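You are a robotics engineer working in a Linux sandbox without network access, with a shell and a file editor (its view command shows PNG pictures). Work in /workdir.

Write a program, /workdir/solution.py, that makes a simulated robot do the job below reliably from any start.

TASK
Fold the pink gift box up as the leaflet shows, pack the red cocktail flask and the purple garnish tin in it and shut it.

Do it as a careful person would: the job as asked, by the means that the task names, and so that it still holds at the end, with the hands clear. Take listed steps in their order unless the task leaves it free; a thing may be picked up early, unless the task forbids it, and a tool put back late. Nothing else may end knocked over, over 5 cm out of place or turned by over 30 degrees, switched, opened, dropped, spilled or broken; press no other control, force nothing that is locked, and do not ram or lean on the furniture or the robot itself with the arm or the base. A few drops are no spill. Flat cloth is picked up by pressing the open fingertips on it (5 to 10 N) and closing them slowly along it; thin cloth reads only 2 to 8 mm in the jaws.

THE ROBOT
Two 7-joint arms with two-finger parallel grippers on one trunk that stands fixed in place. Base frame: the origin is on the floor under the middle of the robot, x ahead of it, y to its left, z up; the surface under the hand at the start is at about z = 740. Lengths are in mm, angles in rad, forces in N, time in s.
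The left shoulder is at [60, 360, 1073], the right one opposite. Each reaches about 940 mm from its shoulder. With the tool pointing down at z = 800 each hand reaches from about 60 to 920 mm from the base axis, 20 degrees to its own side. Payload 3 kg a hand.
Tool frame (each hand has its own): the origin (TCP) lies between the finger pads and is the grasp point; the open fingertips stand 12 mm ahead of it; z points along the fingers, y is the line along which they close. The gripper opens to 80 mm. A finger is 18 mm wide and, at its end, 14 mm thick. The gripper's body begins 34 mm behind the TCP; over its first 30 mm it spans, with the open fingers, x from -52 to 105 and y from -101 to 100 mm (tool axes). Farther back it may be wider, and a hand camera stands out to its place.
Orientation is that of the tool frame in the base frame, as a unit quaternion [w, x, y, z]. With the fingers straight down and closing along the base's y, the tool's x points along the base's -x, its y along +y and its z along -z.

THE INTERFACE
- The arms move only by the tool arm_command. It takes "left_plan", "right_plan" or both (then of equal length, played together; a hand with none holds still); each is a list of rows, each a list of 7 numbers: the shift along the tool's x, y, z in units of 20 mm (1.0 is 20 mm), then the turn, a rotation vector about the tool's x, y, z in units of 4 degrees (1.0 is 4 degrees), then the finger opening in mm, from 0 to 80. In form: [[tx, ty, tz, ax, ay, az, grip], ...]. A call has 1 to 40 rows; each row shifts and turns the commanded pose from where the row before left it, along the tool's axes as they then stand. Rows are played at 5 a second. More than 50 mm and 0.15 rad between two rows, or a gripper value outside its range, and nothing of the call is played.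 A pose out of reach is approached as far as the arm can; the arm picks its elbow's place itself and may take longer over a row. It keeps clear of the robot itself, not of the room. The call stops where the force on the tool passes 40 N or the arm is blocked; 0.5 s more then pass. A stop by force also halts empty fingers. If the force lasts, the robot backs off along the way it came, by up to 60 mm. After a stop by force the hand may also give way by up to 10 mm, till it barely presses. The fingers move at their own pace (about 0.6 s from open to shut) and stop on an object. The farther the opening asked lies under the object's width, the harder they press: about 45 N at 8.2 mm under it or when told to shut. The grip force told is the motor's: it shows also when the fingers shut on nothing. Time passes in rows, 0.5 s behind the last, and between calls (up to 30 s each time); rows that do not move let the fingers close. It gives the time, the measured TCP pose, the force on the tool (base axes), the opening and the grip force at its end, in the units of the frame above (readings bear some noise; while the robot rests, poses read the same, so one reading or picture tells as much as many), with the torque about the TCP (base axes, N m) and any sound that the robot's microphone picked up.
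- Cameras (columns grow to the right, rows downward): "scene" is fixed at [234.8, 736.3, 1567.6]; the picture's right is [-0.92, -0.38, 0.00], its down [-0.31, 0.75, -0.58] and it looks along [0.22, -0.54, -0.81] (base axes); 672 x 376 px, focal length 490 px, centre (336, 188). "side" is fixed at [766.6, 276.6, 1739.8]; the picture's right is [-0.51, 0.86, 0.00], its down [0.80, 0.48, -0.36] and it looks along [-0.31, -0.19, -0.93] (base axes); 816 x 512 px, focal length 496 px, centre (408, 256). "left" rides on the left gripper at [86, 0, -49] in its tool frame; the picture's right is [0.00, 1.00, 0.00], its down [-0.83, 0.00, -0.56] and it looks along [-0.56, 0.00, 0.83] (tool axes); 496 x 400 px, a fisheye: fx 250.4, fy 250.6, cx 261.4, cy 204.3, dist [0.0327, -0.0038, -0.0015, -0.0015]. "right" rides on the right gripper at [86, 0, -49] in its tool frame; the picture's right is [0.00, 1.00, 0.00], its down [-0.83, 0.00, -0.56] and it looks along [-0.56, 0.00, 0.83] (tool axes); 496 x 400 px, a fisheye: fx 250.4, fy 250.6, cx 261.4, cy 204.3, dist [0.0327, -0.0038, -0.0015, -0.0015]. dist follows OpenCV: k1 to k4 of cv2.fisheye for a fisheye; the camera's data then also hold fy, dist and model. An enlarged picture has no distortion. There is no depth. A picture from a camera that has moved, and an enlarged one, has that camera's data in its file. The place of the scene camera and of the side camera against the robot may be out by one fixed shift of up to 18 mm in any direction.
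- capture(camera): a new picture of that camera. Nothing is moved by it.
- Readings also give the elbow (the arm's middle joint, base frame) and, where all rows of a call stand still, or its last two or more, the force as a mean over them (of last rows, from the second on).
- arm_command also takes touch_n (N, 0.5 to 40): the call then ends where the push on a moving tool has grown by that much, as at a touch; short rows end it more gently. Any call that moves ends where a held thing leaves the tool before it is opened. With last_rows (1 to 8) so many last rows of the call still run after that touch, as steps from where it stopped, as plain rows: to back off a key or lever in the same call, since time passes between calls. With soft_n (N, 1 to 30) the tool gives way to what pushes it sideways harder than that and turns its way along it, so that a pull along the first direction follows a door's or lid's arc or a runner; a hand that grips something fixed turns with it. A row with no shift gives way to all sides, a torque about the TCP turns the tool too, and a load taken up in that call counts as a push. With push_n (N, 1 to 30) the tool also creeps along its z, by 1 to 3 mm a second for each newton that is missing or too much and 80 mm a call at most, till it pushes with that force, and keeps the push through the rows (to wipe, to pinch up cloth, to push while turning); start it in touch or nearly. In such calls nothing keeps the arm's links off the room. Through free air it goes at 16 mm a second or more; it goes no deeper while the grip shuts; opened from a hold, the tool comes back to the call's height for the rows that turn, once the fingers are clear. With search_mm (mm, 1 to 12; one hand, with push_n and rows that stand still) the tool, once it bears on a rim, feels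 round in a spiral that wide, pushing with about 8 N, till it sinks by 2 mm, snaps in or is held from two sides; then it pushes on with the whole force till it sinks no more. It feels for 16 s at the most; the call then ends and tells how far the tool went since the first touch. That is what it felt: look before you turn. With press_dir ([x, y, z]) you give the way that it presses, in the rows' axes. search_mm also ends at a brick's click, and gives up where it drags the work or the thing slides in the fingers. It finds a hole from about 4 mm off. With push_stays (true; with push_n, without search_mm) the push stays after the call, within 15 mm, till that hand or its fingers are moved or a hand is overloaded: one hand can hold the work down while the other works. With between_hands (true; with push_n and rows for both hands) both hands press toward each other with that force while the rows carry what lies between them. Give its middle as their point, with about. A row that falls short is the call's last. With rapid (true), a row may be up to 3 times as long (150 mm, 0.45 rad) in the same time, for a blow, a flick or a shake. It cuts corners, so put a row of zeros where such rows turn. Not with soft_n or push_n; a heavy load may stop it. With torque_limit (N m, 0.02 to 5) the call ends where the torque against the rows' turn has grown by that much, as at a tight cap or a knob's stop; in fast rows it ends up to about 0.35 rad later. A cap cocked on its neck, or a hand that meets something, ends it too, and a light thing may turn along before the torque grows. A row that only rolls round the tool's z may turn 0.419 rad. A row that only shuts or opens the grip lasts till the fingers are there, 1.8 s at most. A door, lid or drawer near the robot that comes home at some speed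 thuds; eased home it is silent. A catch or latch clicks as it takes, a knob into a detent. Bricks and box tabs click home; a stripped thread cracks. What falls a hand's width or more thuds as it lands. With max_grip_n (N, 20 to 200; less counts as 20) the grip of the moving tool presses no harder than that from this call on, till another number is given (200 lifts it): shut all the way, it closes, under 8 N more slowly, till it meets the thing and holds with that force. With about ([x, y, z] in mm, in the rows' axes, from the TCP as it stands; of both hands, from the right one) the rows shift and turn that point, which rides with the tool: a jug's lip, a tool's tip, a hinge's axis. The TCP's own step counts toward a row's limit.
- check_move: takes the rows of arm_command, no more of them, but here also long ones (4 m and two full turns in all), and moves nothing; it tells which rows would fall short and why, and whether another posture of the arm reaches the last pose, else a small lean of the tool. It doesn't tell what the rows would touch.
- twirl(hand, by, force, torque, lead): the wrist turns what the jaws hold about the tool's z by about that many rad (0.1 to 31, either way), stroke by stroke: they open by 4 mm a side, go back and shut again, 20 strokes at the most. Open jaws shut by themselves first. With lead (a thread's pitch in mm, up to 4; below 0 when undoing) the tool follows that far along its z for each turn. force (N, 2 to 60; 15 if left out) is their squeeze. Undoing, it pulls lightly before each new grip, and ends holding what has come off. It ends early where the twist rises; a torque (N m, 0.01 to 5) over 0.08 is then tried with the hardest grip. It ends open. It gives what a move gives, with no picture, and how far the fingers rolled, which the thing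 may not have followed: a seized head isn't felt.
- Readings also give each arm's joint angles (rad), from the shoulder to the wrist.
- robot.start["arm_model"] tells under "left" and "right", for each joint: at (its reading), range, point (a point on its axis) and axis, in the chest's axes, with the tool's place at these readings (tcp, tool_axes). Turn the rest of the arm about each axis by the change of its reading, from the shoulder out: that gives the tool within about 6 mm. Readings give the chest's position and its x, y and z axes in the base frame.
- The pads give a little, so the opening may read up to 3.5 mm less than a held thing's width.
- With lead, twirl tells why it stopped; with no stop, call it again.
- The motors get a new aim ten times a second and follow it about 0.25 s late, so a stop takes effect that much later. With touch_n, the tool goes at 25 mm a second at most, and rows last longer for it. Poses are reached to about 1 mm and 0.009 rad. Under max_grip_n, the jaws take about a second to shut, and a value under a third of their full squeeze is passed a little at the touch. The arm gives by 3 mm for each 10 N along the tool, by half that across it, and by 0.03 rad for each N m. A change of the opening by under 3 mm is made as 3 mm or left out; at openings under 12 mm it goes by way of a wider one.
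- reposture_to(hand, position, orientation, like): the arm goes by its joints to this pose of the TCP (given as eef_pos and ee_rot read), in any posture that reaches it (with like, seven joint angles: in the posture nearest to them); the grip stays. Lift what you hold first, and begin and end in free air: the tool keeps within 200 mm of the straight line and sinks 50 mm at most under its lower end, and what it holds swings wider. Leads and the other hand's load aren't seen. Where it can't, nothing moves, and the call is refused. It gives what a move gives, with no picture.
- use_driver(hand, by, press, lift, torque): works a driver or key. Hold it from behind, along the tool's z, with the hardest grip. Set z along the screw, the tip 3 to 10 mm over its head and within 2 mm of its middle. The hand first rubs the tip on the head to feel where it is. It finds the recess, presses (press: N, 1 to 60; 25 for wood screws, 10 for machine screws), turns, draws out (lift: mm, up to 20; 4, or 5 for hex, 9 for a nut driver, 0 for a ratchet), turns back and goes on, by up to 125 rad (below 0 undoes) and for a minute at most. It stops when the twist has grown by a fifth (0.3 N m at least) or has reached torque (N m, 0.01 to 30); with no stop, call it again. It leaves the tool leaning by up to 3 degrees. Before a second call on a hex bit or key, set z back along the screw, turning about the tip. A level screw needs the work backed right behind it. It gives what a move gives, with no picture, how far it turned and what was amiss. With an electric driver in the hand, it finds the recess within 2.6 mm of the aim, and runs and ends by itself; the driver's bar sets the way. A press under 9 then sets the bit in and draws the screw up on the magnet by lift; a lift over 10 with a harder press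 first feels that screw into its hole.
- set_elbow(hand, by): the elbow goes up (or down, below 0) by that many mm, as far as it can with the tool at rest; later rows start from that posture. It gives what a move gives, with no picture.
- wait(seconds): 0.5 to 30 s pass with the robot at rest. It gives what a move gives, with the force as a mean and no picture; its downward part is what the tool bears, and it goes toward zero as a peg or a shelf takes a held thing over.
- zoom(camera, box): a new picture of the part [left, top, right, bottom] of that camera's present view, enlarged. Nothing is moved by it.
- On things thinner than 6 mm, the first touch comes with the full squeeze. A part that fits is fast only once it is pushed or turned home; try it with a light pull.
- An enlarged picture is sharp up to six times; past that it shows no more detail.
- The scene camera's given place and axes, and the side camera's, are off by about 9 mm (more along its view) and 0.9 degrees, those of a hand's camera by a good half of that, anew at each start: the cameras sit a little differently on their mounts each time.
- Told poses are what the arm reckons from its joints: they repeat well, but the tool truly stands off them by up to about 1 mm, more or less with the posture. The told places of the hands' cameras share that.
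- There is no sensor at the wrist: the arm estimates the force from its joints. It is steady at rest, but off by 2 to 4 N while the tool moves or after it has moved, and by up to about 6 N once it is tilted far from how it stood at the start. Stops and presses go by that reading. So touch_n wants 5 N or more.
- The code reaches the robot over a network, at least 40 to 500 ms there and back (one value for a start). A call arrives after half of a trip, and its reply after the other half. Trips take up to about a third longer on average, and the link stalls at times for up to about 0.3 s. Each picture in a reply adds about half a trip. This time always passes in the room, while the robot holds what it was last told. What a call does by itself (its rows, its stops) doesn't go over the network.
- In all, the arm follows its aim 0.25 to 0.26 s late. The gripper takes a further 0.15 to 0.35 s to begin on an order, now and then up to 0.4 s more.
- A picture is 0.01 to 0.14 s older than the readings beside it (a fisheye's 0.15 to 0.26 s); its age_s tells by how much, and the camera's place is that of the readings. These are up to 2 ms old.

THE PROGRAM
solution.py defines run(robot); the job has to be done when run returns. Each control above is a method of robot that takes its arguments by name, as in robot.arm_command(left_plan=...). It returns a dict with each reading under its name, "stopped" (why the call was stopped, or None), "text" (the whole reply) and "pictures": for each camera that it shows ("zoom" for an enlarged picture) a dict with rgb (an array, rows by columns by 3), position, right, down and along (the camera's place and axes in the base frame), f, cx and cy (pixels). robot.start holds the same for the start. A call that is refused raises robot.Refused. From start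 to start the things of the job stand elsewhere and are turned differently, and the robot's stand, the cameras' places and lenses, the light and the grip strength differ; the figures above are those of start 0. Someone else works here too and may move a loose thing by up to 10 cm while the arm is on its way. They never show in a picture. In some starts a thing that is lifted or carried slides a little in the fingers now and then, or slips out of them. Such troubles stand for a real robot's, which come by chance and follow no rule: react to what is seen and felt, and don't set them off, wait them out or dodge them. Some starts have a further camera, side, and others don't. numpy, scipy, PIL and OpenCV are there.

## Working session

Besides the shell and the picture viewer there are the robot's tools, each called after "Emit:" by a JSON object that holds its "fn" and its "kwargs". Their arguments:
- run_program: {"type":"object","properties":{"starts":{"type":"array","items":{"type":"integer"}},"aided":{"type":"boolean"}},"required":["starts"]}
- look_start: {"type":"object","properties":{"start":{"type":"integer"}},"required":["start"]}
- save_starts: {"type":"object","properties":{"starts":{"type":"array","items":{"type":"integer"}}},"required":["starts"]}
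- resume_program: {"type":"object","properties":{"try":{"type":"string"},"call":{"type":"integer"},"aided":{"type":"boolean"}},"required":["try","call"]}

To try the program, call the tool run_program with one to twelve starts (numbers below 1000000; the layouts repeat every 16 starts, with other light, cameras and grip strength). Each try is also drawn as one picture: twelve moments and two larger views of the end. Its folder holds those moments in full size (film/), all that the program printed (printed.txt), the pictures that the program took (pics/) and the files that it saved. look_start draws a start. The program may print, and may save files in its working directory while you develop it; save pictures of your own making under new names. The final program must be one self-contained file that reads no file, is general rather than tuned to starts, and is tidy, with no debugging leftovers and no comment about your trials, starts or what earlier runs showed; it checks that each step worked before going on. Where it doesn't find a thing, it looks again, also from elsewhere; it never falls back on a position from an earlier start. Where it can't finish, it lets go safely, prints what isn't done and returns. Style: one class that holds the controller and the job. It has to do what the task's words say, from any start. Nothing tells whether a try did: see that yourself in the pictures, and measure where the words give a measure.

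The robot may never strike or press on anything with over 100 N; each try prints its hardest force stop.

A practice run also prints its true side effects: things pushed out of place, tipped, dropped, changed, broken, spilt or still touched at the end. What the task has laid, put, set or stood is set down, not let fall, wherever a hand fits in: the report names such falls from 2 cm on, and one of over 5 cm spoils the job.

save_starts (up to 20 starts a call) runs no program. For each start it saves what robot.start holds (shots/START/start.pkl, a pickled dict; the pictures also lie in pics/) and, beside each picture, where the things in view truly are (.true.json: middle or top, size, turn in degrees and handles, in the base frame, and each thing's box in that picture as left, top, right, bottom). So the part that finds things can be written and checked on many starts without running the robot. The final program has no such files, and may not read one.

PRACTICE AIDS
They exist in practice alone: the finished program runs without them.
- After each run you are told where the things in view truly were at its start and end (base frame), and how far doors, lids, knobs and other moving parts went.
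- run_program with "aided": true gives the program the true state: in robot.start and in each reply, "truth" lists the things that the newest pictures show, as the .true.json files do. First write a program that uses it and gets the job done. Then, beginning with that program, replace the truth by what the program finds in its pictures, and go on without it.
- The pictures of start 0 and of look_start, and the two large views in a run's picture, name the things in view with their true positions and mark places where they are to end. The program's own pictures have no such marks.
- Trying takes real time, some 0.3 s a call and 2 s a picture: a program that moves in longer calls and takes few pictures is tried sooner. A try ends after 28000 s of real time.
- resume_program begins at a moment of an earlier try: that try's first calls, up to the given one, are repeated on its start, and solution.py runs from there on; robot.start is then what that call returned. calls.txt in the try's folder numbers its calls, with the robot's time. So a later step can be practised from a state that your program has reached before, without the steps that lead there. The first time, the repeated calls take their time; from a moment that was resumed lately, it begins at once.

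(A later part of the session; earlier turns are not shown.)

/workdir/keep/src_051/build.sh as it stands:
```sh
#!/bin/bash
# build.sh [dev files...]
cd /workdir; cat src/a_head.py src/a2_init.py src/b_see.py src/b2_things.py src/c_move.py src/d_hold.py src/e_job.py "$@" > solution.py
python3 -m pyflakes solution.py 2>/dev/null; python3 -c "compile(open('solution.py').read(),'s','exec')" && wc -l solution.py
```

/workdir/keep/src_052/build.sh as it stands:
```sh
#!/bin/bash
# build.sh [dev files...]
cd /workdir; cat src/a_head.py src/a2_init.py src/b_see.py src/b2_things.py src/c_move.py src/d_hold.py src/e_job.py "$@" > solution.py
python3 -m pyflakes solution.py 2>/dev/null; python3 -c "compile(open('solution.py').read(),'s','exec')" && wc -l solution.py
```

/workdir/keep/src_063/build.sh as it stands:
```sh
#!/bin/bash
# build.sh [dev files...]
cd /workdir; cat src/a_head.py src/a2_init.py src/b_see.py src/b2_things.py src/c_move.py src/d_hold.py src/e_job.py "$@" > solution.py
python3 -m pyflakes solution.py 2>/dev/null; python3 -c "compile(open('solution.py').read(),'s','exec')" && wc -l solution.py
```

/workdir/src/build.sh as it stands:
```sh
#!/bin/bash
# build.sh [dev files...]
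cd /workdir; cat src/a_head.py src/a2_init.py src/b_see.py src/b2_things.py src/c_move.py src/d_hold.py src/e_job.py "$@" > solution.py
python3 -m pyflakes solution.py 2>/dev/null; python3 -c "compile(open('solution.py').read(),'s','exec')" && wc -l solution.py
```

```bash
cd /workdir && cat src/c_move.py; cat /tmp/q.py; cat dev/mall.sh
```

```text
    # ------------------------------------------------------------ arms

    def call(self, control, **arguments):
        """Use one of the robot's controls and keep its readings."""
        try:
            reply = getattr(self.robot, control)(**arguments)
        except self.robot.Refused as refusal:
            raise RuntimeError(f'the robot refused: {refusal}') from refusal
        if 'left_eef_pos' in reply:
            self.reading = reply
            self.clicks += sum(line.count('click') for line in reply['text'].splitlines() if line.startswith('heard'))
        return reply

    def pose(self, hand):
        """Measured place and turn of a tool."""
        w, x, y, z = self.reading[hand + '_ee_rot']
        return np.array(self.reading[hand + '_eef_pos'], float), Rotation.from_quat([x, y, z, w]).as_matrix()

    def force(self, hand):
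        return np.array(self.reading.get(hand + '_mean force', self.reading[hand + '_ft_force']))

    def width(self, hand):
        return self.reading[hand + '_gripper_width']

    def tip_height(self, hand):
        """How far the lowest edge of a hand's fingertips is above the table."""
        place, axes = self.pose(hand)
        reach = np.abs(axes[2, :2]) @ [PAD_HALF, (self.width(hand) + PAD_THICK) / 2]
        return place[2] + TIP * axes[2, 2] - reach - TABLE

    def rows(self, hand, way, step, turn, gradual=False):
        """Rows that take a hand along a way of (place, turn) or (place, turn, opening).

        The fingers move at the start of each leg or, if gradual, in steps along it.
        """
        (place, axes), opening, rows = self.aim[hand], self.opening[hand], []
        for goal, goal_axes, *change in way:
            before, opening = opening, change[0] if change else opening
            spin = Rotation.from_matrix(axes.T @ goal_axes).as_rotvec()
            count = max(1, int(np.ceil(max(np.linalg.norm(goal - place) / step, np.linalg.norm(spin) / turn))))
            for left in range(count)[::-1]:
                lag = gradual * 4 * int((before - opening) * left / count / 4)
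                rows.append([*(axes.T @ (goal - place) / count / 20), *(np.degrees(spin) / count / 4), opening + lag])
                axes = axes @ Rotation.from_rotvec(spin / count).as_matrix()
            place, axes = goal, goal_axes
        return [[float(value) for value in row] for row in rows], opening

    def play(self, ways, step=40.0, turn=0.14, rest=0, gradual=False, **options):
        """Move hands along their ways together, then rest for some rows; raises if they are stopped."""
        plans = {}
        for hand, way in ways.items():
            plans[hand], self.opening[hand] = self.rows(hand, way, step, turn, gradual)
            self.aim[hand] = way[-1][:2] if way else self.aim[hand]
        length = max(map(len, plans.values())) + rest
        for hand, plan in plans.items():
            plan += [[0.0] * 6 + [float(self.opening[hand])]] * (length - len(plan))
        for first in range(0, length, 40):
            try:
                reply = self.call('arm_command', **options,
                                  **{hand + '_plan': plan[first:first + 40] for hand, plan in plans.items()})
                if reply['stopped']:    # both hands start anew from where they are
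                    self.aim = {hand: self.pose(hand) for hand in HANDS}
                if reply['stopped'] or 'out of reach' in reply['text']:
                    raise RuntimeError(reply['stopped'] or 'a pose is out of reach')
            except RuntimeError:
                self.aim.update({hand: self.pose(hand) for hand in ways})
                raise

    def move(self, hand, way, **options):
        self.play({hand: way}, **options)

    def grip(self, hand, opening):
        """Open or shut the fingers; gives how far apart they end."""
        self.opening[hand] = opening
        self.move(hand, [], rest=2)
        return self.width(hand)

    def dwell(self, seconds):
        self.call('wait', seconds=seconds)

    def feasible(self, *legs):
        """Whether the arms can follow these (hand, way) legs, one hand after the other."""
        for step, turn in ((50, 0.15), (100, 0.3), (250, 0.7), (1000, 1.5)):
            parts = [self.rows(hand, way, step, turn)[0] for hand, way in legs]
            if sum(map(len, parts)) <= 40:
                break
        plans = {hand + '_plan': [row if other == hand else [0.0] * 6 + [float(self.opening[hand])]
                                  for (other, _), rows in zip(legs, parts) for row in rows]
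                 for hand, _ in legs}
        return not any('short' in key for key in self.call('check_move', **plans))

    @staticmethod
    def heading(hand, axes):
        """Where a hand's camera points round the vertical, counted within the range of its wrist."""
        low = -55 if hand == 'left' else 55
        return (np.degrees(np.arctan2(axes[1, 0] + axes[0, 1], axes[0, 0] - axes[1, 1])) - low) % 360 + low

    def routes(self, hand, goal, opening, lowest=130.0):
        """Ways to a pose over the top of the box: straight, then by the hand's own side."""
        top = max(TABLE + lowest, self.outline(self.state)[:, 2].max() + 60)
        own = self.axes[:, 0] * (1 if hand == 'left' else -1)

        def raised(pose, extra=0.0):
            return np.array([*pose[0][:2], max(pose[0][2], top + extra)]), pose[1]

        def aside(pose):
            return pose[0] + own * max(0, 200 - own @ (pose[0] - self.at(0, 0, 0))), pose[1]

        def across(start, end):
            first, last = self.heading(hand, start[1]), self.heading(hand, end[1])
            halfway = [((start[0] + end[0]) / 2, upright((first + last) / 2))] if abs(first - last) > 100 else []
            return [(*pose, opening) for pose in halfway + [end]]
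        for extra in (0, 80):
            start, end = raised(self.aim[hand], extra), raised(goal, extra)
            yield [start, *across(start, end), goal]
            yield [start, aside(start), *across(aside(start), aside(end)), end, goal]

    def straighten(self, hand):
        """Bring an elbow, which wanders as the arm moves, back to where it keeps the arm clear of the other one."""
        joints, place = np.array(self.reading[hand + '_joint angles']), self.pose(hand)[0]
        twist = joints[2] - ELBOW_OUT[hand]
        if np.linalg.norm(place - PARK[hand]) < 20 and hand in self.home and abs(twist) > 0.6:
            like = self.home[hand]
        else:
            like = joints + np.clip(twist, -0.5, 0.5) * np.array([np.cos(joints[1]), 0, -1, 0, 0, 0, 0])
        free = place[2] > TABLE + 90 and np.linalg.norm(place - self.pose(OTHER[hand])[0]) > 200
        if free and abs(twist) > 0.15:
            with suppress(RuntimeError):
                self.call('reposture_to', hand=hand, position=place.tolist(),
                          orientation=list(self.reading[hand + '_ee_rot']), like=like.tolist())
            self.aim[hand] = self.pose(hand)

    def travel(self, hand, goal, opening=80.0, **options):
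        """Go to a pose in free air by the first route that is open; a twisted arm goes by its place of rest."""
        twisted = abs(self.reading[hand + '_joint angles'][2]) > 1.1 and self.width(hand) < self.opening[hand] + 5
        if twisted and goal[0] is not PARK[hand]:
            with suppress(RuntimeError):
                self.park(hand)
        self.straighten(hand)
        for way in self.routes(hand, goal, opening, **options):
            if self.feasible((hand, way)):
                self.move(hand, way, rest=2)
                self.aim[hand] = self.pose(hand)
                return
        raise RuntimeError(f'the {hand} hand finds no way')

    def rise(self, hand, height):
        """Take the load off a hand and lift it straight up."""
        place, axes = self.pose(hand)[0], self.aim[hand][1]
        self.move(hand, [(place, axes), (place + UP * height, axes)])

    def let_go(self, hand, opening=36.0, back=35.0, up=60.0):
        """Open the fingers, draw them back along themselves and lift the hand away."""
        self.move(hand, [(self.pose(hand)[0], self.aim[hand][1])])
        self.grip(hand, max(opening, self.opening[hand]))
        place, axes = self.aim[hand]
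        place = place - axes[:, 2] * back
        outward = self.axes[:, 0] * -(axes[:, 2] @ self.axes[:, 0])     # the way it leans, from the other hand
        self.move(hand, [(place, axes), (place + (UP + 2 * outward) * up, axes)])

    def release(self):
        """The holding hand lets the card go."""
        hand, self.holder = self.holder, None
        if hand and self.pinching:
            self.let_go(hand)
            if self.state['inner'] < 80:    # only the locked front keeps the wall from springing back
                self.state[self.side(1)] = min(self.state[self.side(1)], 76.0)
        elif hand:
            self.rise(hand, 90)

    def park(self, *hands):
        """Take hands up to their places of rest."""
        for hand in hands or sorted(HANDS, key=lambda name: -self.aim[name][0][2]):
            if np.linalg.norm(self.aim[hand][0] - PARK[hand]) > 20:
                self.travel(hand, (PARK[hand], DOWN))
                self.home.setdefault(hand, np.array(self.reading[hand + '_joint angles']))

    # ------------------------------------------------------------ poses at the box

    @property
    def facing(self):
        """1 while the front of the box points to the robot's left, else -1."""
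        return 1 if unit(self.state['yaw'])[1] >= 0 else -1

    @property
    def axes(self):
        """The box's axes, turned so that u points to the robot's left and v toward it."""
        return rot(UP, self.state['yaw'] + 90 * (1 - self.facing))

    def at(self, u, v, z):
        return np.array([self.state['x'], self.state['y'], TABLE]) + self.axes @ np.array([u, v, z], float)

    def side(self, sv):
        """Name of the near (1) or the far (-1) side wall."""
        return part('side', sv * self.facing)

    def tool(self, point, azimuth, lean_u=0.0, lean_v=0.0, spot=(0, 0, TIP)):
        """The pose that puts a spot of the tool on a point of the box.

        The camera points along the azimuth (0 is +u); the wrist leans toward +u and +v.
        """
        axes = self.axes @ rot((1, 0, 0), -lean_v) @ rot((0, 1, 0), lean_u) @ upright(azimuth)
        return self.at(*point) - axes @ np.array(spot, float), axes

    def on_tips(self, point, azimuth, lean):
        """The pose whose lowest edge of the fingertips is at a point."""
        slope = self.tool(point, azimuth, lean)[1][2, 0]
        return self.tool(point, azimuth, lean, spot=(-PAD_HALF * np.sign(round(slope, 2)), 0, TIP))

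    def along_u(self, u, z, lean, offset, v=0.0):
        """The pose with the fingers closing along u and this offset from between their tips at (u, z)."""
        sign = np.sign(self.tool((0, 0, 0), 90, lean)[1][:, 1] @ self.axes[:, 0])
        return self.tool((u, v, z), 90, lean, spot=(0, sign * offset, TIP))

    def astride(self, u, azimuth, angle, radius, lean=0.0):
        """The pose astride the near side wall when that stands at an angle."""
        v, z = np.array([SIDE_V, CREASE_Z]) + radius * unit(angle)
        pose = self.tool((u, v, z), azimuth, lean, 90 - angle, (0, 0, 0))
        return self.pitched(pose, -END_U, -self.state['back'] * self.state['tipped'])

    @staticmethod
    def swung(pose, centre, axis, degrees):
        """A pose turned about an axis through a centre."""
        turn = rot(axis, degrees)
        return centre + turn @ (pose[0] - centre), turn @ pose[1]

    def pitched(self, pose, u, degrees):
        """A pose turned about a line across the box, on the table; the lid end goes up."""
        return self.swung(pose, self.at(u, 0, 0), self.axes[:, 1], degrees)

    # ------------------------------------------------------------ looking

    def capture(self, hand):
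        return self.make_view(hand, self.call('capture', camera=hand)['pictures'][hand])

    def fit(self, views, state, panels=()):
        """Fit the box's pose and folds to views; gives the state, or None if they do not bear it out."""
        spread = {'x': 8.0, 'y': 8.0, 'yaw': 3.0}
        spread.update({name: 2.0 for name in PANELS if state[name] > 10})
        for last in (False, True):
            fitted = self.scan(views, self.refine(views, state, spread, (14, 9, 5))[0], panels)
            fitted, _, count, share = self.refine(views, fitted, {**spread, **dict.fromkeys(panels, 5.0)}, (5, 3, 3))
            if count >= 40 and share >= 0.66:
                return fitted
            if not last:
                state = self.slide(views, state)
        return None

    def observe(self, hand, *panels):
        """Measure the box, above all these panels, from where a hand is; gives how far it had moved."""
        state = self.fit([self.capture(hand)], self.state, panels)
        if state is None:
            raise RuntimeError('the box does not look as it should')
        moved = np.hypot(state['x'] - self.state['x'], state['y'] - self.state['y'])
        moved += 2 * abs(state['yaw'] - self.state['yaw'])
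        self.state = state
        return moved

    def viewpoint(self, hand, end=False):
        """The pose at a hand's own end of the box from which it sees the work."""
        if hand == 'left':
            return self.tool((210, 20, 140), 0)
        if end:
            return self.tool((-390, 40, 140), 135)
        if self.state['back'] < 8:
            return self.tool((-200, 20, 140), 180)
        rocking = self.state['tipped'] or self.state['flap'] < 35       # this takes the left hand far over
        return self.tool((-300 if rocking else -200, 70, 260), 90)

    def look(self, hand, *panels, end=False):
        """Take a hand to its viewpoint, the other one out of its way, and measure the box."""
        viewpoint, other = self.viewpoint(hand, end), OTHER[hand]
        if other != self.holder and np.linalg.norm(viewpoint[0] - self.aim[other][0]) < 150:
            self.travel(other, self.viewpoint(other))
        if np.linalg.norm(viewpoint[0] - self.aim[hand][0]) > 15:
            self.travel(hand, viewpoint)
        self.observe(hand, *panels)

    def approach(self, hand, goal, opening):
        """Travel to a pose over the box and make sure that the box is still there."""
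        self.travel(hand, goal, opening)
        if self.observe(hand) > 25:
            raise RuntimeError('the box has been moved')

    def overviews(self):
        """Pairs of pictures of the table from above, each from other places."""
        self.park()
        for shift in ((0, 0, 0), (120, -120, 40), (60, 120, 40), (-70, 0, 80)):
            self.play({hand: [(LOOKOUT[hand] + shift, DOWN)] for hand in HANDS}, rest=2)
            yield [self.capture(hand) for hand in HANDS]

    def find_box(self, *panels):
        """Find the box again from above, wherever it is and whether or not it lies on its lid."""
        guesses = [self.state]
        if 'back' in panels and self.state['lid'] < 10:
            guesses.append({**self.state, 'tipped': not self.state['tipped']})
        for views in self.overviews():
            fits = [self.fit(views, guess, panels) or self.fit(views, self.search_table(views, guess), panels)
                    for guess in guesses]
            if any(fits):
                self.state = max(filter(None, fits), key=lambda state: self.agreement(views, state))
                return
        raise RuntimeError('the box is not to be seen')

    def find(self, name, hand='right'):
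        """Find the flask or the tin, first from where a hand is."""
        found = self.find_thing([self.capture(hand)], name)
        if not found:
            found = next(filter(None, (self.find_thing(views, name) for views in self.overviews())), None)
        if not found:
            raise RuntimeError(f'the {name} is not to be seen')
        moved = np.linalg.norm(found[0] - self.things[name][0]) if name in self.things else np.inf
        self.things[name] = found
        return moved

import sys; sys.argv=['x']; sys.path.insert(0,'/workdir/dev')
exec(open('/workdir/dev/mock3.py').read().split("if __name__")[0])
n=int(__import__('os').environ.get('L',4))
r=R(str(n)); j=J(r); j.no=n
note=r.note
def nn(*a):
    note(*a); 
    if j.state['inner']>80: print(r.log[-1][0][-60:].ljust(60),np.round(r.q['left'],2),np.round(r.q['right'],2))
r.note=nn; j.run()
#!/bin/bash
cd /workdir; python3 dev/mock3.py 0 1 2 3 4 5 6 7 > /tmp/m1.txt 2>&1 &  python3 dev/mock3.py 8 9 10 11 12 13 14 15 > /tmp/m2.txt 2>&1; wait; cat /tmp/m1.txt /tmp/m2.txt | grep -v 'hand-hand.*short 0\|^The box is folded\|r7$'
```

```bash
cd /workdir && src/build.sh && L=5 python3 /tmp/q.py | cut -c1-190 | head -120
```

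```text
1711 solution.py
roll_front/rise/arm_command/note                             [ 0.35  0.26 -0.14  2.39  0.07  0.49  0.15] [ 0.52  0.35  0.11  2.1  -0.06  0.69 -0.91]
roll_front/look/travel/straighten/reposture_to/note          [-0.01  0.26  0.21  2.39 -0.11  0.5   0.29] [ 0.52  0.35  0.11  2.1  -0.06  0.69 -0.91]
roll_front/look/travel/arm_command/note                      [-0.36  0.09  0.29  2.49 -0.05  0.56 -1.6 ] [ 0.52  0.35  0.11  2.1  -0.06  0.69 -0.91]
make_room/park/travel/arm_command/note                       [-0.36  0.09  0.29  2.49 -0.05  0.56 -1.6 ] [ 0.45 -0.33  0.02  2.51  0.01  0.96  0.46]
make_room/park/travel/arm_command/note                       [-0.58 -0.38  0.22  2.54  0.1   0.97 -0.42] [ 0.45 -0.33  0.02  2.51  0.01  0.96  0.46]
raise_back/clamp/look/travel/arm_command/note                [-0.58 -0.38  0.22  2.54  0.1   0.97 -0.42] [ 0.53  0.35  0.09  2.1  -0.05  0.69 -0.91]
raise_back/clamp/pinch_side/approach/travel/arm_command/note [-0.07  0.18  0.44  2.59  0.01  0.36 -1.22] [ 0.53  0.35  0.09  2.1  -0.05  0.69 -0.91]
raise_back/clamp/pinch_side/arm_command/note                 [ 0.03  0.37  0.31  2.55 -0.15  0.21 -1.11] [ 0.53  0.35  0.09  2.1  -0.05  0.69 -0.91]
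raise_back/clamp/pinch_side/grip/arm_command/note            [ 0.03  0.37  0.31  2.55 -0.15  0.21 -1.11] [ 0.53  0.35  0.09  2.1  -0.05  0.69 -0.91]
raise_back/clamp/swing_side/arm_command/note                 [ 0.03  0.37  0.31  2.55 -0.15  0.21 -1.11] [ 0.53  0.35  0.09  2.1  -0.05  0.69 -0.91]
raise_back/clamp/swing_side/arm_command/note                 [ 0.04  0.39  0.3   2.55 -0.16  0.2  -1.1 ] [ 0.53  0.35  0.09  2.1  -0.05  0.69 -0.91]
raise_back/travel/arm_command/note                           [ 0.04  0.39  0.3   2.55 -0.16  0.2  -1.1 ] [ 0.08  0.19  0.21  2.29  0.66  0.65 -1.82]
raise_back/arm_command/note                                  [ 0.04  0.39  0.3   2.55 -0.16  0.2  -1.1 ] [-0.25  0.42  0.27  2.21  1.38  1.25 -2.59]
raise_back/arm_command/note                                  [-1.27  0.86  1.18  2.63  0.12  0.29 -1.88] [-0.25  0.42  0.27  2.21  1.38  1.25 -2.59]
raise_back/arm_command/note                                  [-1.27  0.86  1.18  2.63  0.12  0.29 -1.88] [ 0.05  0.82  0.49  1.87  1.77  1.04 -2.75]
raise_back/arm_command/note                                  [ 0.05  0.38  0.29  2.55 -0.13  0.2  -1.12] [ 0.53  0.74  0.18  1.83  1.13  0.41 -1.95]
raise_back/arm_command/note                                  [ 0.05  0.38  0.29  2.55 -0.13  0.2  -1.12] [ 0.08  0.19  0.2   2.29  0.66  0.65 -1.82]
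raise_back/release/let_go/arm_command/note                   [ 0.05  0.38  0.29  2.55 -0.13  0.2  -1.12] [ 0.08  0.19  0.2   2.29  0.66  0.65 -1.82]
raise_back/release/let_go/grip/arm_command/note              [ 0.05  0.38  0.29  2.55 -0.13  0.2  -1.12] [ 0.08  0.19  0.2   2.29  0.66  0.65 -1.82]
raise_back/release/let_go/arm_command/note                   [-0.11  0.08  0.47  2.6   0.11  0.44 -1.3 ] [ 0.08  0.19  0.2   2.29  0.66  0.65 -1.82]
raise_back/look/travel/arm_command/note                      [-0.11  0.08  0.47  2.6   0.11  0.44 -1.3 ] [ 0.12 -0.12  0.39  2.36  0.06  0.89  0.47]
rease_wing/hold_lid/rock/travel/straighten/reposture_to/note [ 0.06  0.07  0.31  2.6   0.14  0.45 -1.33] [ 0.12 -0.12  0.39  2.36  0.06  0.89  0.47]
crease_wing/hold_lid/rock/travel/arm_command/note            [-0.15  0.09  0.09  2.49 -0.01  0.56 -1.62] [ 0.12 -0.12  0.39  2.36  0.06  0.89  0.47]
lamp/pinch_side/approach/travel/straighten/reposture_to/note [-0.36  0.09  0.29  2.49 -0.05  0.56 -1.6 ] [ 0.12 -0.12  0.39  2.36  0.06  0.89  0.47]
d_lid/rock/clamp/pinch_side/approach/travel/arm_command/note [-0.15  0.18  0.3   2.58  1.03  0.55 -2.36] [ 0.12 -0.12  0.39  2.36  0.06  0.89  0.47]
crease_wing/hold_lid/rock/clamp/pinch_side/arm_command/note  [-0.12  0.37  0.36  2.51  1.18  0.42 -2.49] [ 0.12 -0.12  0.39  2.36  0.06  0.89  0.47]
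se_wing/hold_lid/rock/clamp/pinch_side/grip/arm_command/note [-0.12  0.37  0.36  2.51  1.18  0.42 -2.49] [ 0.12 -0.12  0.39  2.36  0.06  0.89  0.47]
crease_wing/hold_lid/rock/clamp/swing_side/arm_command/note  [-0.12  0.37  0.36  2.51  1.18  0.42 -2.49] [ 0.12 -0.12  0.39  2.36  0.06  0.89  0.47]
crease_wing/hold_lid/rock/clamp/swing_side/arm_command/note  [-0.12  0.38  0.36  2.51  1.19  0.41 -2.5 ] [ 0.12 -0.12  0.39  2.36  0.06  0.89  0.47]
crease_wing/hold_lid/rock/arm_command/note                   [ 0.64  0.18 -0.17  2.47 -0.28  0.61 -0.86] [ 0.12 -0.12  0.39  2.36  0.06  0.89  0.47]
crease_wing/hold_lid/rock/release/let_go/arm_command/note    [ 0.64  0.18 -0.17  2.47 -0.28  0.61 -0.86] [ 0.12 -0.12  0.39  2.36  0.06  0.89  0.47]
ease_wing/hold_lid/rock/release/let_go/grip/arm_command/note [ 0.64  0.18 -0.17  2.47 -0.28  0.61 -0.86] [ 0.12 -0.12  0.39  2.36  0.06  0.89  0.47]
crease_wing/hold_lid/rock/release/let_go/arm_command/note    [ 0.68  0.   -0.13  2.39 -0.23  0.88 -0.87] [ 0.12 -0.12  0.39  2.36  0.06  0.89  0.47]
crease_wing/hold_lid/rock/straighten/reposture_to/note       [ 0.25  0.    0.3   2.38 -0.24  0.88 -0.86] [ 0.12 -0.12  0.39  2.36  0.06  0.89  0.47]
rease_wing/hold_lid/look/travel/straighten/reposture_to/note [ 0.25  0.    0.3   2.38 -0.24  0.88 -0.86] [ 0.41 -0.11  0.11  2.36  0.02  0.89  0.51]
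crease_wing/hold_lid/look/travel/arm_command/note            [ 0.25  0.    0.3   2.38 -0.24  0.88 -0.86] [ 0.35  0.1  -0.03  2.48  0.01  0.56 -0.47]
crease_wing/hold_lid/press/approach/travel/arm_command/note  [0.25 0.63 0.33 1.95 0.91 0.44 1.25] [ 0.35  0.1  -0.03  2.48  0.01  0.56 -0.47]
crease_wing/hold_lid/press/arm_command/note                  [0.24 0.79 0.35 1.88 0.96 0.36 1.15] [ 0.35  0.1  -0.03  2.48  0.01  0.56 -0.47]
crease_wing/hold_lid/press/arm_command/note                  [0.24 0.8  0.36 1.88 0.96 0.35 1.14] [ 0.35  0.1  -0.03  2.48  0.01  0.56 -0.47]
crease_wing/hold_lid/press/arm_command/note                  [0.23 0.82 0.36 1.87 0.96 0.35 1.13] [ 0.35  0.1  -0.03  2.48  0.01  0.56 -0.47]
crease_wing/arm_command/note                                 [0.23 0.82 0.36 1.87 0.96 0.35 1.13] [ 0.35  0.1  -0.03  2.48  0.01  0.56 -0.47]
crease_wing/fold/prise/travel/arm_command/note               [0.23 0.82 0.36 1.87 0.96 0.35 1.13] [ 0.57  0.47  0.1   2.43 -0.22  0.26  0.93]
crease_wing/fold/prise/arm_command/note                      [0.23 0.82 0.36 1.87 0.96 0.35 1.13] [ 0.58  0.49  0.09  2.42 -0.23  0.25  0.93]
crease_wing/fold/prise/arm_command/note                      [0.23 0.82 0.36 1.87 0.96 0.35 1.13] [ 0.56  0.5   0.09  2.4  -0.23  0.26  0.92]
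crease_wing/fold/prise/arm_command/note                      [0.23 0.82 0.36 1.87 0.96 0.35 1.13] [ 0.47  0.44  0.16  2.4  -0.22  0.32  0.83]
crease_wing/fold/arm_command/note                            [0.23 0.82 0.36 1.87 0.96 0.35 1.13] [ 0.34  0.49  0.14  2.33 -0.22  0.33  0.67]
crease_wing/fold/arm_command/note                            [0.23 0.82 0.36 1.87 0.96 0.35 1.13] [ 0.32  0.21  0.24  2.5  -0.11  0.44  0.66]
crease_wing/arm_command/note                                 [0.23 0.82 0.36 1.87 0.96 0.35 1.13] [ 0.32  0.21  0.24  2.5  -0.11  0.44  0.66]
crease_wing/release/rise/arm_command/note                    [0.26 0.59 0.32 1.97 0.91 0.45 1.27] [ 0.32  0.21  0.24  2.5  -0.11  0.44  0.66]
crease_wing/look/travel/arm_command/note                     [0.26 0.59 0.32 1.97 0.91 0.45 1.27] [ 0.2   0.1   0.12  2.48 -0.02  0.56 -0.45]
crease_wing/hold_lid/press/approach/travel/arm_command/note  [0.27 0.49 0.41 2.2  1.19 0.33 1.06] [ 0.2   0.1   0.12  2.48 -0.02  0.56 -0.45]
crease_wing/hold_lid/press/arm_command/note                  [0.24 0.68 0.45 2.11 1.3  0.24 0.87] [ 0.2   0.1   0.12  2.48 -0.02  0.56 -0.45]
crease_wing/hold_lid/press/arm_command/note                  [0.24 0.69 0.45 2.1  1.31 0.24 0.86] [ 0.2   0.1   0.12  2.48 -0.02  0.56 -0.45]
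crease_wing/hold_lid/press/arm_command/note                  [0.24 0.71 0.46 2.09 1.32 0.23 0.83] [ 0.2   0.1   0.12  2.48 -0.02  0.56 -0.45]
crease_wing/arm_command/note                                 [0.24 0.71 0.46 2.09 1.32 0.23 0.83] [ 0.28  0.48 -0.01  1.88  0.01  0.78  0.27]
crease_wing/fold/prise/travel/arm_command/note               [0.24 0.71 0.46 2.09 1.32 0.23 0.83] [ 0.44  0.89  0.03  1.56 -0.06  0.7   0.45]
crease_wing/fold/prise/arm_command/note                      [0.24 0.71 0.46 2.09 1.32 0.23 0.83] [ 0.44  0.91  0.03  1.55 -0.06  0.69  0.45]
crease_wing/fold/prise/arm_command/note                      [0.24 0.71 0.46 2.09 1.32 0.23 0.83] [ 0.44  0.88  0.03  1.6  -0.06  0.67  0.45]
crease_wing/fold/prise/arm_command/note                      [0.24 0.71 0.46 2.09 1.32 0.23 0.83] [ 0.44  0.79  0.03  1.69 -0.04  0.66  0.49]
crease_wing/fold/arm_command/note                            [0.24 0.71 0.46 2.09 1.32 0.23 0.83] [ 0.4   0.65  0.03  2.01 -0.04  0.48  0.46]
crease_wing/fold/arm_command/note                            [0.24 0.71 0.46 2.09 1.32 0.23 0.83] [ 0.38  0.58  0.03  1.86 -0.03  0.71  0.43]
crease_wing/arm_command/note                                 [0.24 0.71 0.46 2.09 1.32 0.23 0.83] [ 0.26  0.48  0.01  1.88 -0.01  0.78  0.28]
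crease_wing/release/rise/arm_command/note                    [0.27 0.45 0.41 2.22 1.17 0.34 1.09] [ 0.26  0.48  0.01  1.88 -0.01  0.78  0.28]
crease_wing/look/travel/arm_command/note                     [0.27 0.45 0.41 2.22 1.17 0.34 1.09] [ 0.22  0.1   0.1   2.48 -0.02  0.56 -0.45]
crease_flap/hold_lid/press/approach/travel/arm_command/note  [0.25 0.56 0.37 2.08 1.04 0.37 1.16] [ 0.22  0.1   0.1   2.48 -0.02  0.56 -0.45]
crease_flap/hold_lid/press/arm_command/note                  [0.23 0.73 0.41 2.01 1.1  0.29 1.03] [ 0.22  0.1   0.1   2.48 -0.02  0.56 -0.45]
crease_flap/hold_lid/press/arm_command/note                  [0.23 0.74 0.41 2.   1.11 0.29 1.02] [ 0.22  0.1   0.1   2.48 -0.02  0.56 -0.45]
crease_flap/hold_lid/press/arm_command/note                  [0.22 0.76 0.42 2.   1.12 0.28 1.  ] [ 0.22  0.1   0.1   2.48 -0.02  0.56 -0.45]
crease_flap/fold/prise/travel/arm_command/note               [0.22 0.76 0.42 2.   1.12 0.28 1.  ] [ 0.29  0.54  0.07  2.27 -0.14  0.32 -1.03]
crease_flap/fold/prise/arm_command/note                      [0.22 0.76 0.42 2.   1.12 0.28 1.  ] [ 0.29  0.57  0.07  2.26 -0.15  0.3  -1.03]
crease_flap/fold/prise/arm_command/note                      [0.22 0.76 0.42 2.   1.12 0.28 1.  ] [ 0.31  0.57  0.07  2.25 -0.14  0.31 -1.02]
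crease_flap/fold/prise/arm_command/note                      [0.22 0.76 0.42 2.   1.12 0.28 1.  ] [ 0.29  0.51  0.11  2.24 -0.14  0.4  -1.05]
crease_flap/fold/arm_command/note                            [0.22 0.76 0.42 2.   1.12 0.28 1.  ] [ 0.33  0.51  0.12  2.21 -0.14  0.43 -1.01]
crease_flap/fold/arm_command/note                            [0.22 0.76 0.42 2.   1.12 0.28 1.  ] [ 0.24  0.33  0.15  2.29 -0.1   0.53 -1.11]
crease_flap/release/rise/arm_command/note                    [0.26 0.52 0.37 2.1  1.02 0.39 1.19] [ 0.24  0.33  0.15  2.29 -0.1   0.53 -1.11]
crease_flap/look/travel/arm_command/note                     [0.26 0.52 0.37 2.1  1.02 0.39 1.19] [ 0.19  0.1   0.12  2.48 -0.02  0.56 -0.45]
rock/travel/arm_command/note                                 [-0.03  0.09 -0.03  2.49  0.01  0.56 -1.64] [ 0.19  0.1   0.12  2.48 -0.02  0.56 -0.45]
rock/look/travel/arm_command/note                            [-0.03  0.09 -0.03  2.49  0.01  0.56 -1.64] [ 0.25 -0.12  0.26  2.36  0.04  0.89  0.49]
lamp/pinch_side/approach/travel/straighten/reposture_to/note [-0.36  0.09  0.29  2.49 -0.05  0.56 -1.6 ] [ 0.25 -0.12  0.26  2.36  0.04  0.89  0.49]
rock/clamp/pinch_side/approach/travel/arm_command/note       [-0.12  0.08  0.65  2.4  -0.35  0.83 -0.78] [ 0.25 -0.12  0.26  2.36  0.04  0.89  0.49]
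rock/clamp/pinch_side/arm_command/note                       [-0.11  0.22  0.59  2.43 -0.53  0.72 -0.66] [ 0.25 -0.12  0.26  2.36  0.04  0.89  0.49]
rock/clamp/pinch_side/grip/arm_command/note                  [-0.11  0.22  0.59  2.43 -0.53  0.72 -0.66] [ 0.25 -0.12  0.26  2.36  0.04  0.89  0.49]
rock/clamp/swing_side/arm_command/note                       [-0.11  0.22  0.59  2.43 -0.53  0.72 -0.66] [ 0.25 -0.12  0.26  2.36  0.04  0.89  0.49]
rock/clamp/swing_side/arm_command/note                       [-0.11  0.22  0.59  2.43 -0.54  0.71 -0.66] [ 0.25 -0.12  0.26  2.36  0.04  0.89  0.49]
rock/arm_command/note                                        [-0.88  0.65  0.92  2.62 -0.1   0.13 -1.54] [ 0.25 -0.12  0.26  2.36  0.04  0.89  0.49]
rock/release/let_go/arm_command/note                         [-0.88  0.65  0.92  2.62 -0.1   0.13 -1.54] [ 0.25 -0.12  0.26  2.36  0.04  0.89  0.49]
rock/release/let_go/grip/arm_command/note                    [-0.88  0.65  0.92  2.62 -0.1   0.13 -1.54] [ 0.25 -0.12  0.26  2.36  0.04  0.89  0.49]
rock/release/let_go/arm_command/note                         [-1.54  0.51  1.44  2.68 -0.05  0.45 -1.63] [ 0.25 -0.12  0.26  2.36  0.04  0.89  0.49]
rock/straighten/reposture_to/note                            [-1.52  0.45  1.45  2.68  0.1   0.45 -1.74] [ 0.25 -0.12  0.26  2.36  0.04  0.89  0.49]
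rock/look/travel/straighten/reposture_to/note                [-1.52  0.45  1.45  2.68  0.1   0.45 -1.74] [ 0.41 -0.11  0.1   2.36  0.02  0.89  0.51]
rock/look/travel/arm_command/note                            [-1.52  0.45  1.45  2.68  0.1   0.45 -1.74] [ 0.49  0.05  0.19  2.17 -0.01  0.92  0.69]
ide/approach/travel/park/travel/straighten/reposture_to/note [-1.48  0.35  1.45  2.67  0.31  0.47 -1.89] [ 0.49  0.05  0.19  2.17 -0.01  0.92  0.69]
lamp/pinch_side/approach/travel/park/travel/arm_command/note [-2.86  0.44  2.54  2.53 -0.29  1.   -0.11] [ 0.49  0.05  0.19  2.17 -0.01  0.92  0.69]
lamp/pinch_side/approach/travel/straighten/reposture_to/note [-0.22 -0.37 -0.12  2.54 -0.05  0.97 -0.3 ] [ 0.49  0.05  0.19  2.17 -0.01  0.92  0.69]
raise_back/clamp/pinch_side/approach/travel/arm_command/note [ 0.34  0.17  0.06  2.58  0.2   0.36 -1.36] [ 0.49  0.05  0.19  2.17 -0.01  0.92  0.69]
raise_back/clamp/pinch_side/arm_command/note                 [ 0.33  0.35  0.09  2.55  0.24  0.21 -1.39] [ 0.49  0.05  0.19  2.17 -0.01  0.92  0.69]
raise_back/clamp/pinch_side/grip/arm_command/note            [ 0.33  0.35  0.09  2.55  0.24  0.21 -1.39] [ 0.49  0.05  0.19  2.17 -0.01  0.92  0.69]
raise_back/clamp/swing_side/arm_command/note                 [ 0.33  0.35  0.09  2.55  0.24  0.21 -1.39] [ 0.49  0.05  0.19  2.17 -0.01  0.92  0.69]
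raise_back/clamp/swing_side/arm_command/note                 [ 0.33  0.37  0.09  2.54  0.24  0.2  -1.39] [ 0.49  0.05  0.19  2.17 -0.01  0.92  0.69]
raise_back/travel/arm_command/note                           [ 0.33  0.37  0.09  2.54  0.24  0.2  -1.39] [ 0.19  0.19  0.09  2.28  0.69  0.66 -1.84]
raise_back/arm_command/note                                  [ 0.33  0.37  0.09  2.54  0.24  0.2  -1.39] [-0.13  0.41  0.15  2.21  1.41  1.29 -2.59]
raise_back/arm_command/note                                  [-0.61  0.36  0.82  2.56  1.03  0.41 -2.38] [-0.13  0.41  0.15  2.21  1.41  1.29 -2.59]
raise_back/arm_command/note                                  [-0.61  0.36  0.82  2.56  1.03  0.41 -2.38] [ 0.21  0.71  0.35  1.9   1.73  0.89 -2.62]
raise_back/arm_command/note                                  [ 0.32  0.37  0.1   2.54  0.23  0.2  -1.39] [ 0.59  0.74  0.11  1.82  1.18  0.44 -1.97]
raise_back/arm_command/note                                  [ 0.32  0.37  0.1   2.54  0.23  0.2  -1.39] [ 0.19  0.19  0.1   2.28  0.69  0.66 -1.84]
raise_back/release/let_go/arm_command/note                   [ 0.32  0.37  0.1   2.54  0.23  0.2  -1.39] [ 0.19  0.19  0.1   2.28  0.69  0.66 -1.84]
raise_back/release/let_go/grip/arm_command/note              [ 0.32  0.37  0.1   2.54  0.23  0.2  -1.39] [ 0.19  0.19  0.1   2.28  0.69  0.66 -1.84]
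raise_back/release/let_go/arm_command/note                   [ 0.32  0.07  0.05  2.6   0.18  0.45 -1.36] [ 0.19  0.19  0.1   2.28  0.69  0.66 -1.84]
raise_back/look/travel/arm_command/note                      [ 0.32  0.07  0.05  2.6   0.18  0.45 -1.36] [ 0.4   0.05  0.29  2.17 -0.02  0.92  0.69]
eat_front/press/approach/travel/straighten/reposture_to/note [ 0.08  0.07  0.29  2.6   0.14  0.45 -1.33] [ 0.4   0.05  0.29  2.17 -0.02  0.92  0.69]
seat_front/press/approach/travel/arm_command/note            [-0.12  0.2   0.32  2.39 -0.12  0.56  0.29] [ 0.4   0.05  0.29  2.17 -0.02  0.92  0.69]
seat_front/press/arm_command/note                            [-0.08  0.37  0.26  2.38 -0.23  0.42  0.37] [ 0.4   0.05  0.29  2.17 -0.02  0.92  0.69]
seat_front/press/arm_command/note                            [-0.07  0.38  0.25  2.38 -0.24  0.4   0.38] [ 0.4   0.05  0.29  2.17 -0.02  0.92  0.69]
seat_front/press/arm_command/note                            [-0.07  0.4   0.24  2.38 -0.25  0.39  0.38] [ 0.4   0.05  0.29  2.17 -0.02  0.92  0.69]
seat_front/release/rise/arm_command/note                     [-0.13  0.17  0.33  2.4  -0.1   0.59  0.28] [ 0.4   0.05  0.29  2.17 -0.02  0.92  0.69]
pack/look/travel/arm_command/note                            [-0.21  0.09  0.14  2.49 -0.02  0.56 -1.62] [ 0.4   0.05  0.29  2.17 -0.02  0.92  0.69]
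pack/pick/pick/travel/straighten/reposture_to/note           [-0.21  0.09  0.14  2.49 -0.02  0.56 -1.62] [ 0.58  0.05  0.1   2.17 -0.01  0.92  0.68]
pack/pick/pick/travel/arm_command/note                       [-0.21  0.09  0.14  2.49 -0.02  0.56 -1.62] [ 0.19  0.41 -0.13  2.11  0.09  0.63 -1.25]
pack/pick/pick/arm_command/note                              [-0.21  0.09  0.14  2.49 -0.02  0.56 -1.62] [ 0.17  0.57 -0.11  2.08  0.12  0.5  -1.27]
pack/pick/pick/arm_command/note                              [-0.21  0.09  0.14  2.49 -0.02  0.56 -1.62] [ 0.16  0.64 -0.1   2.06  0.13  0.45 -1.28]
```

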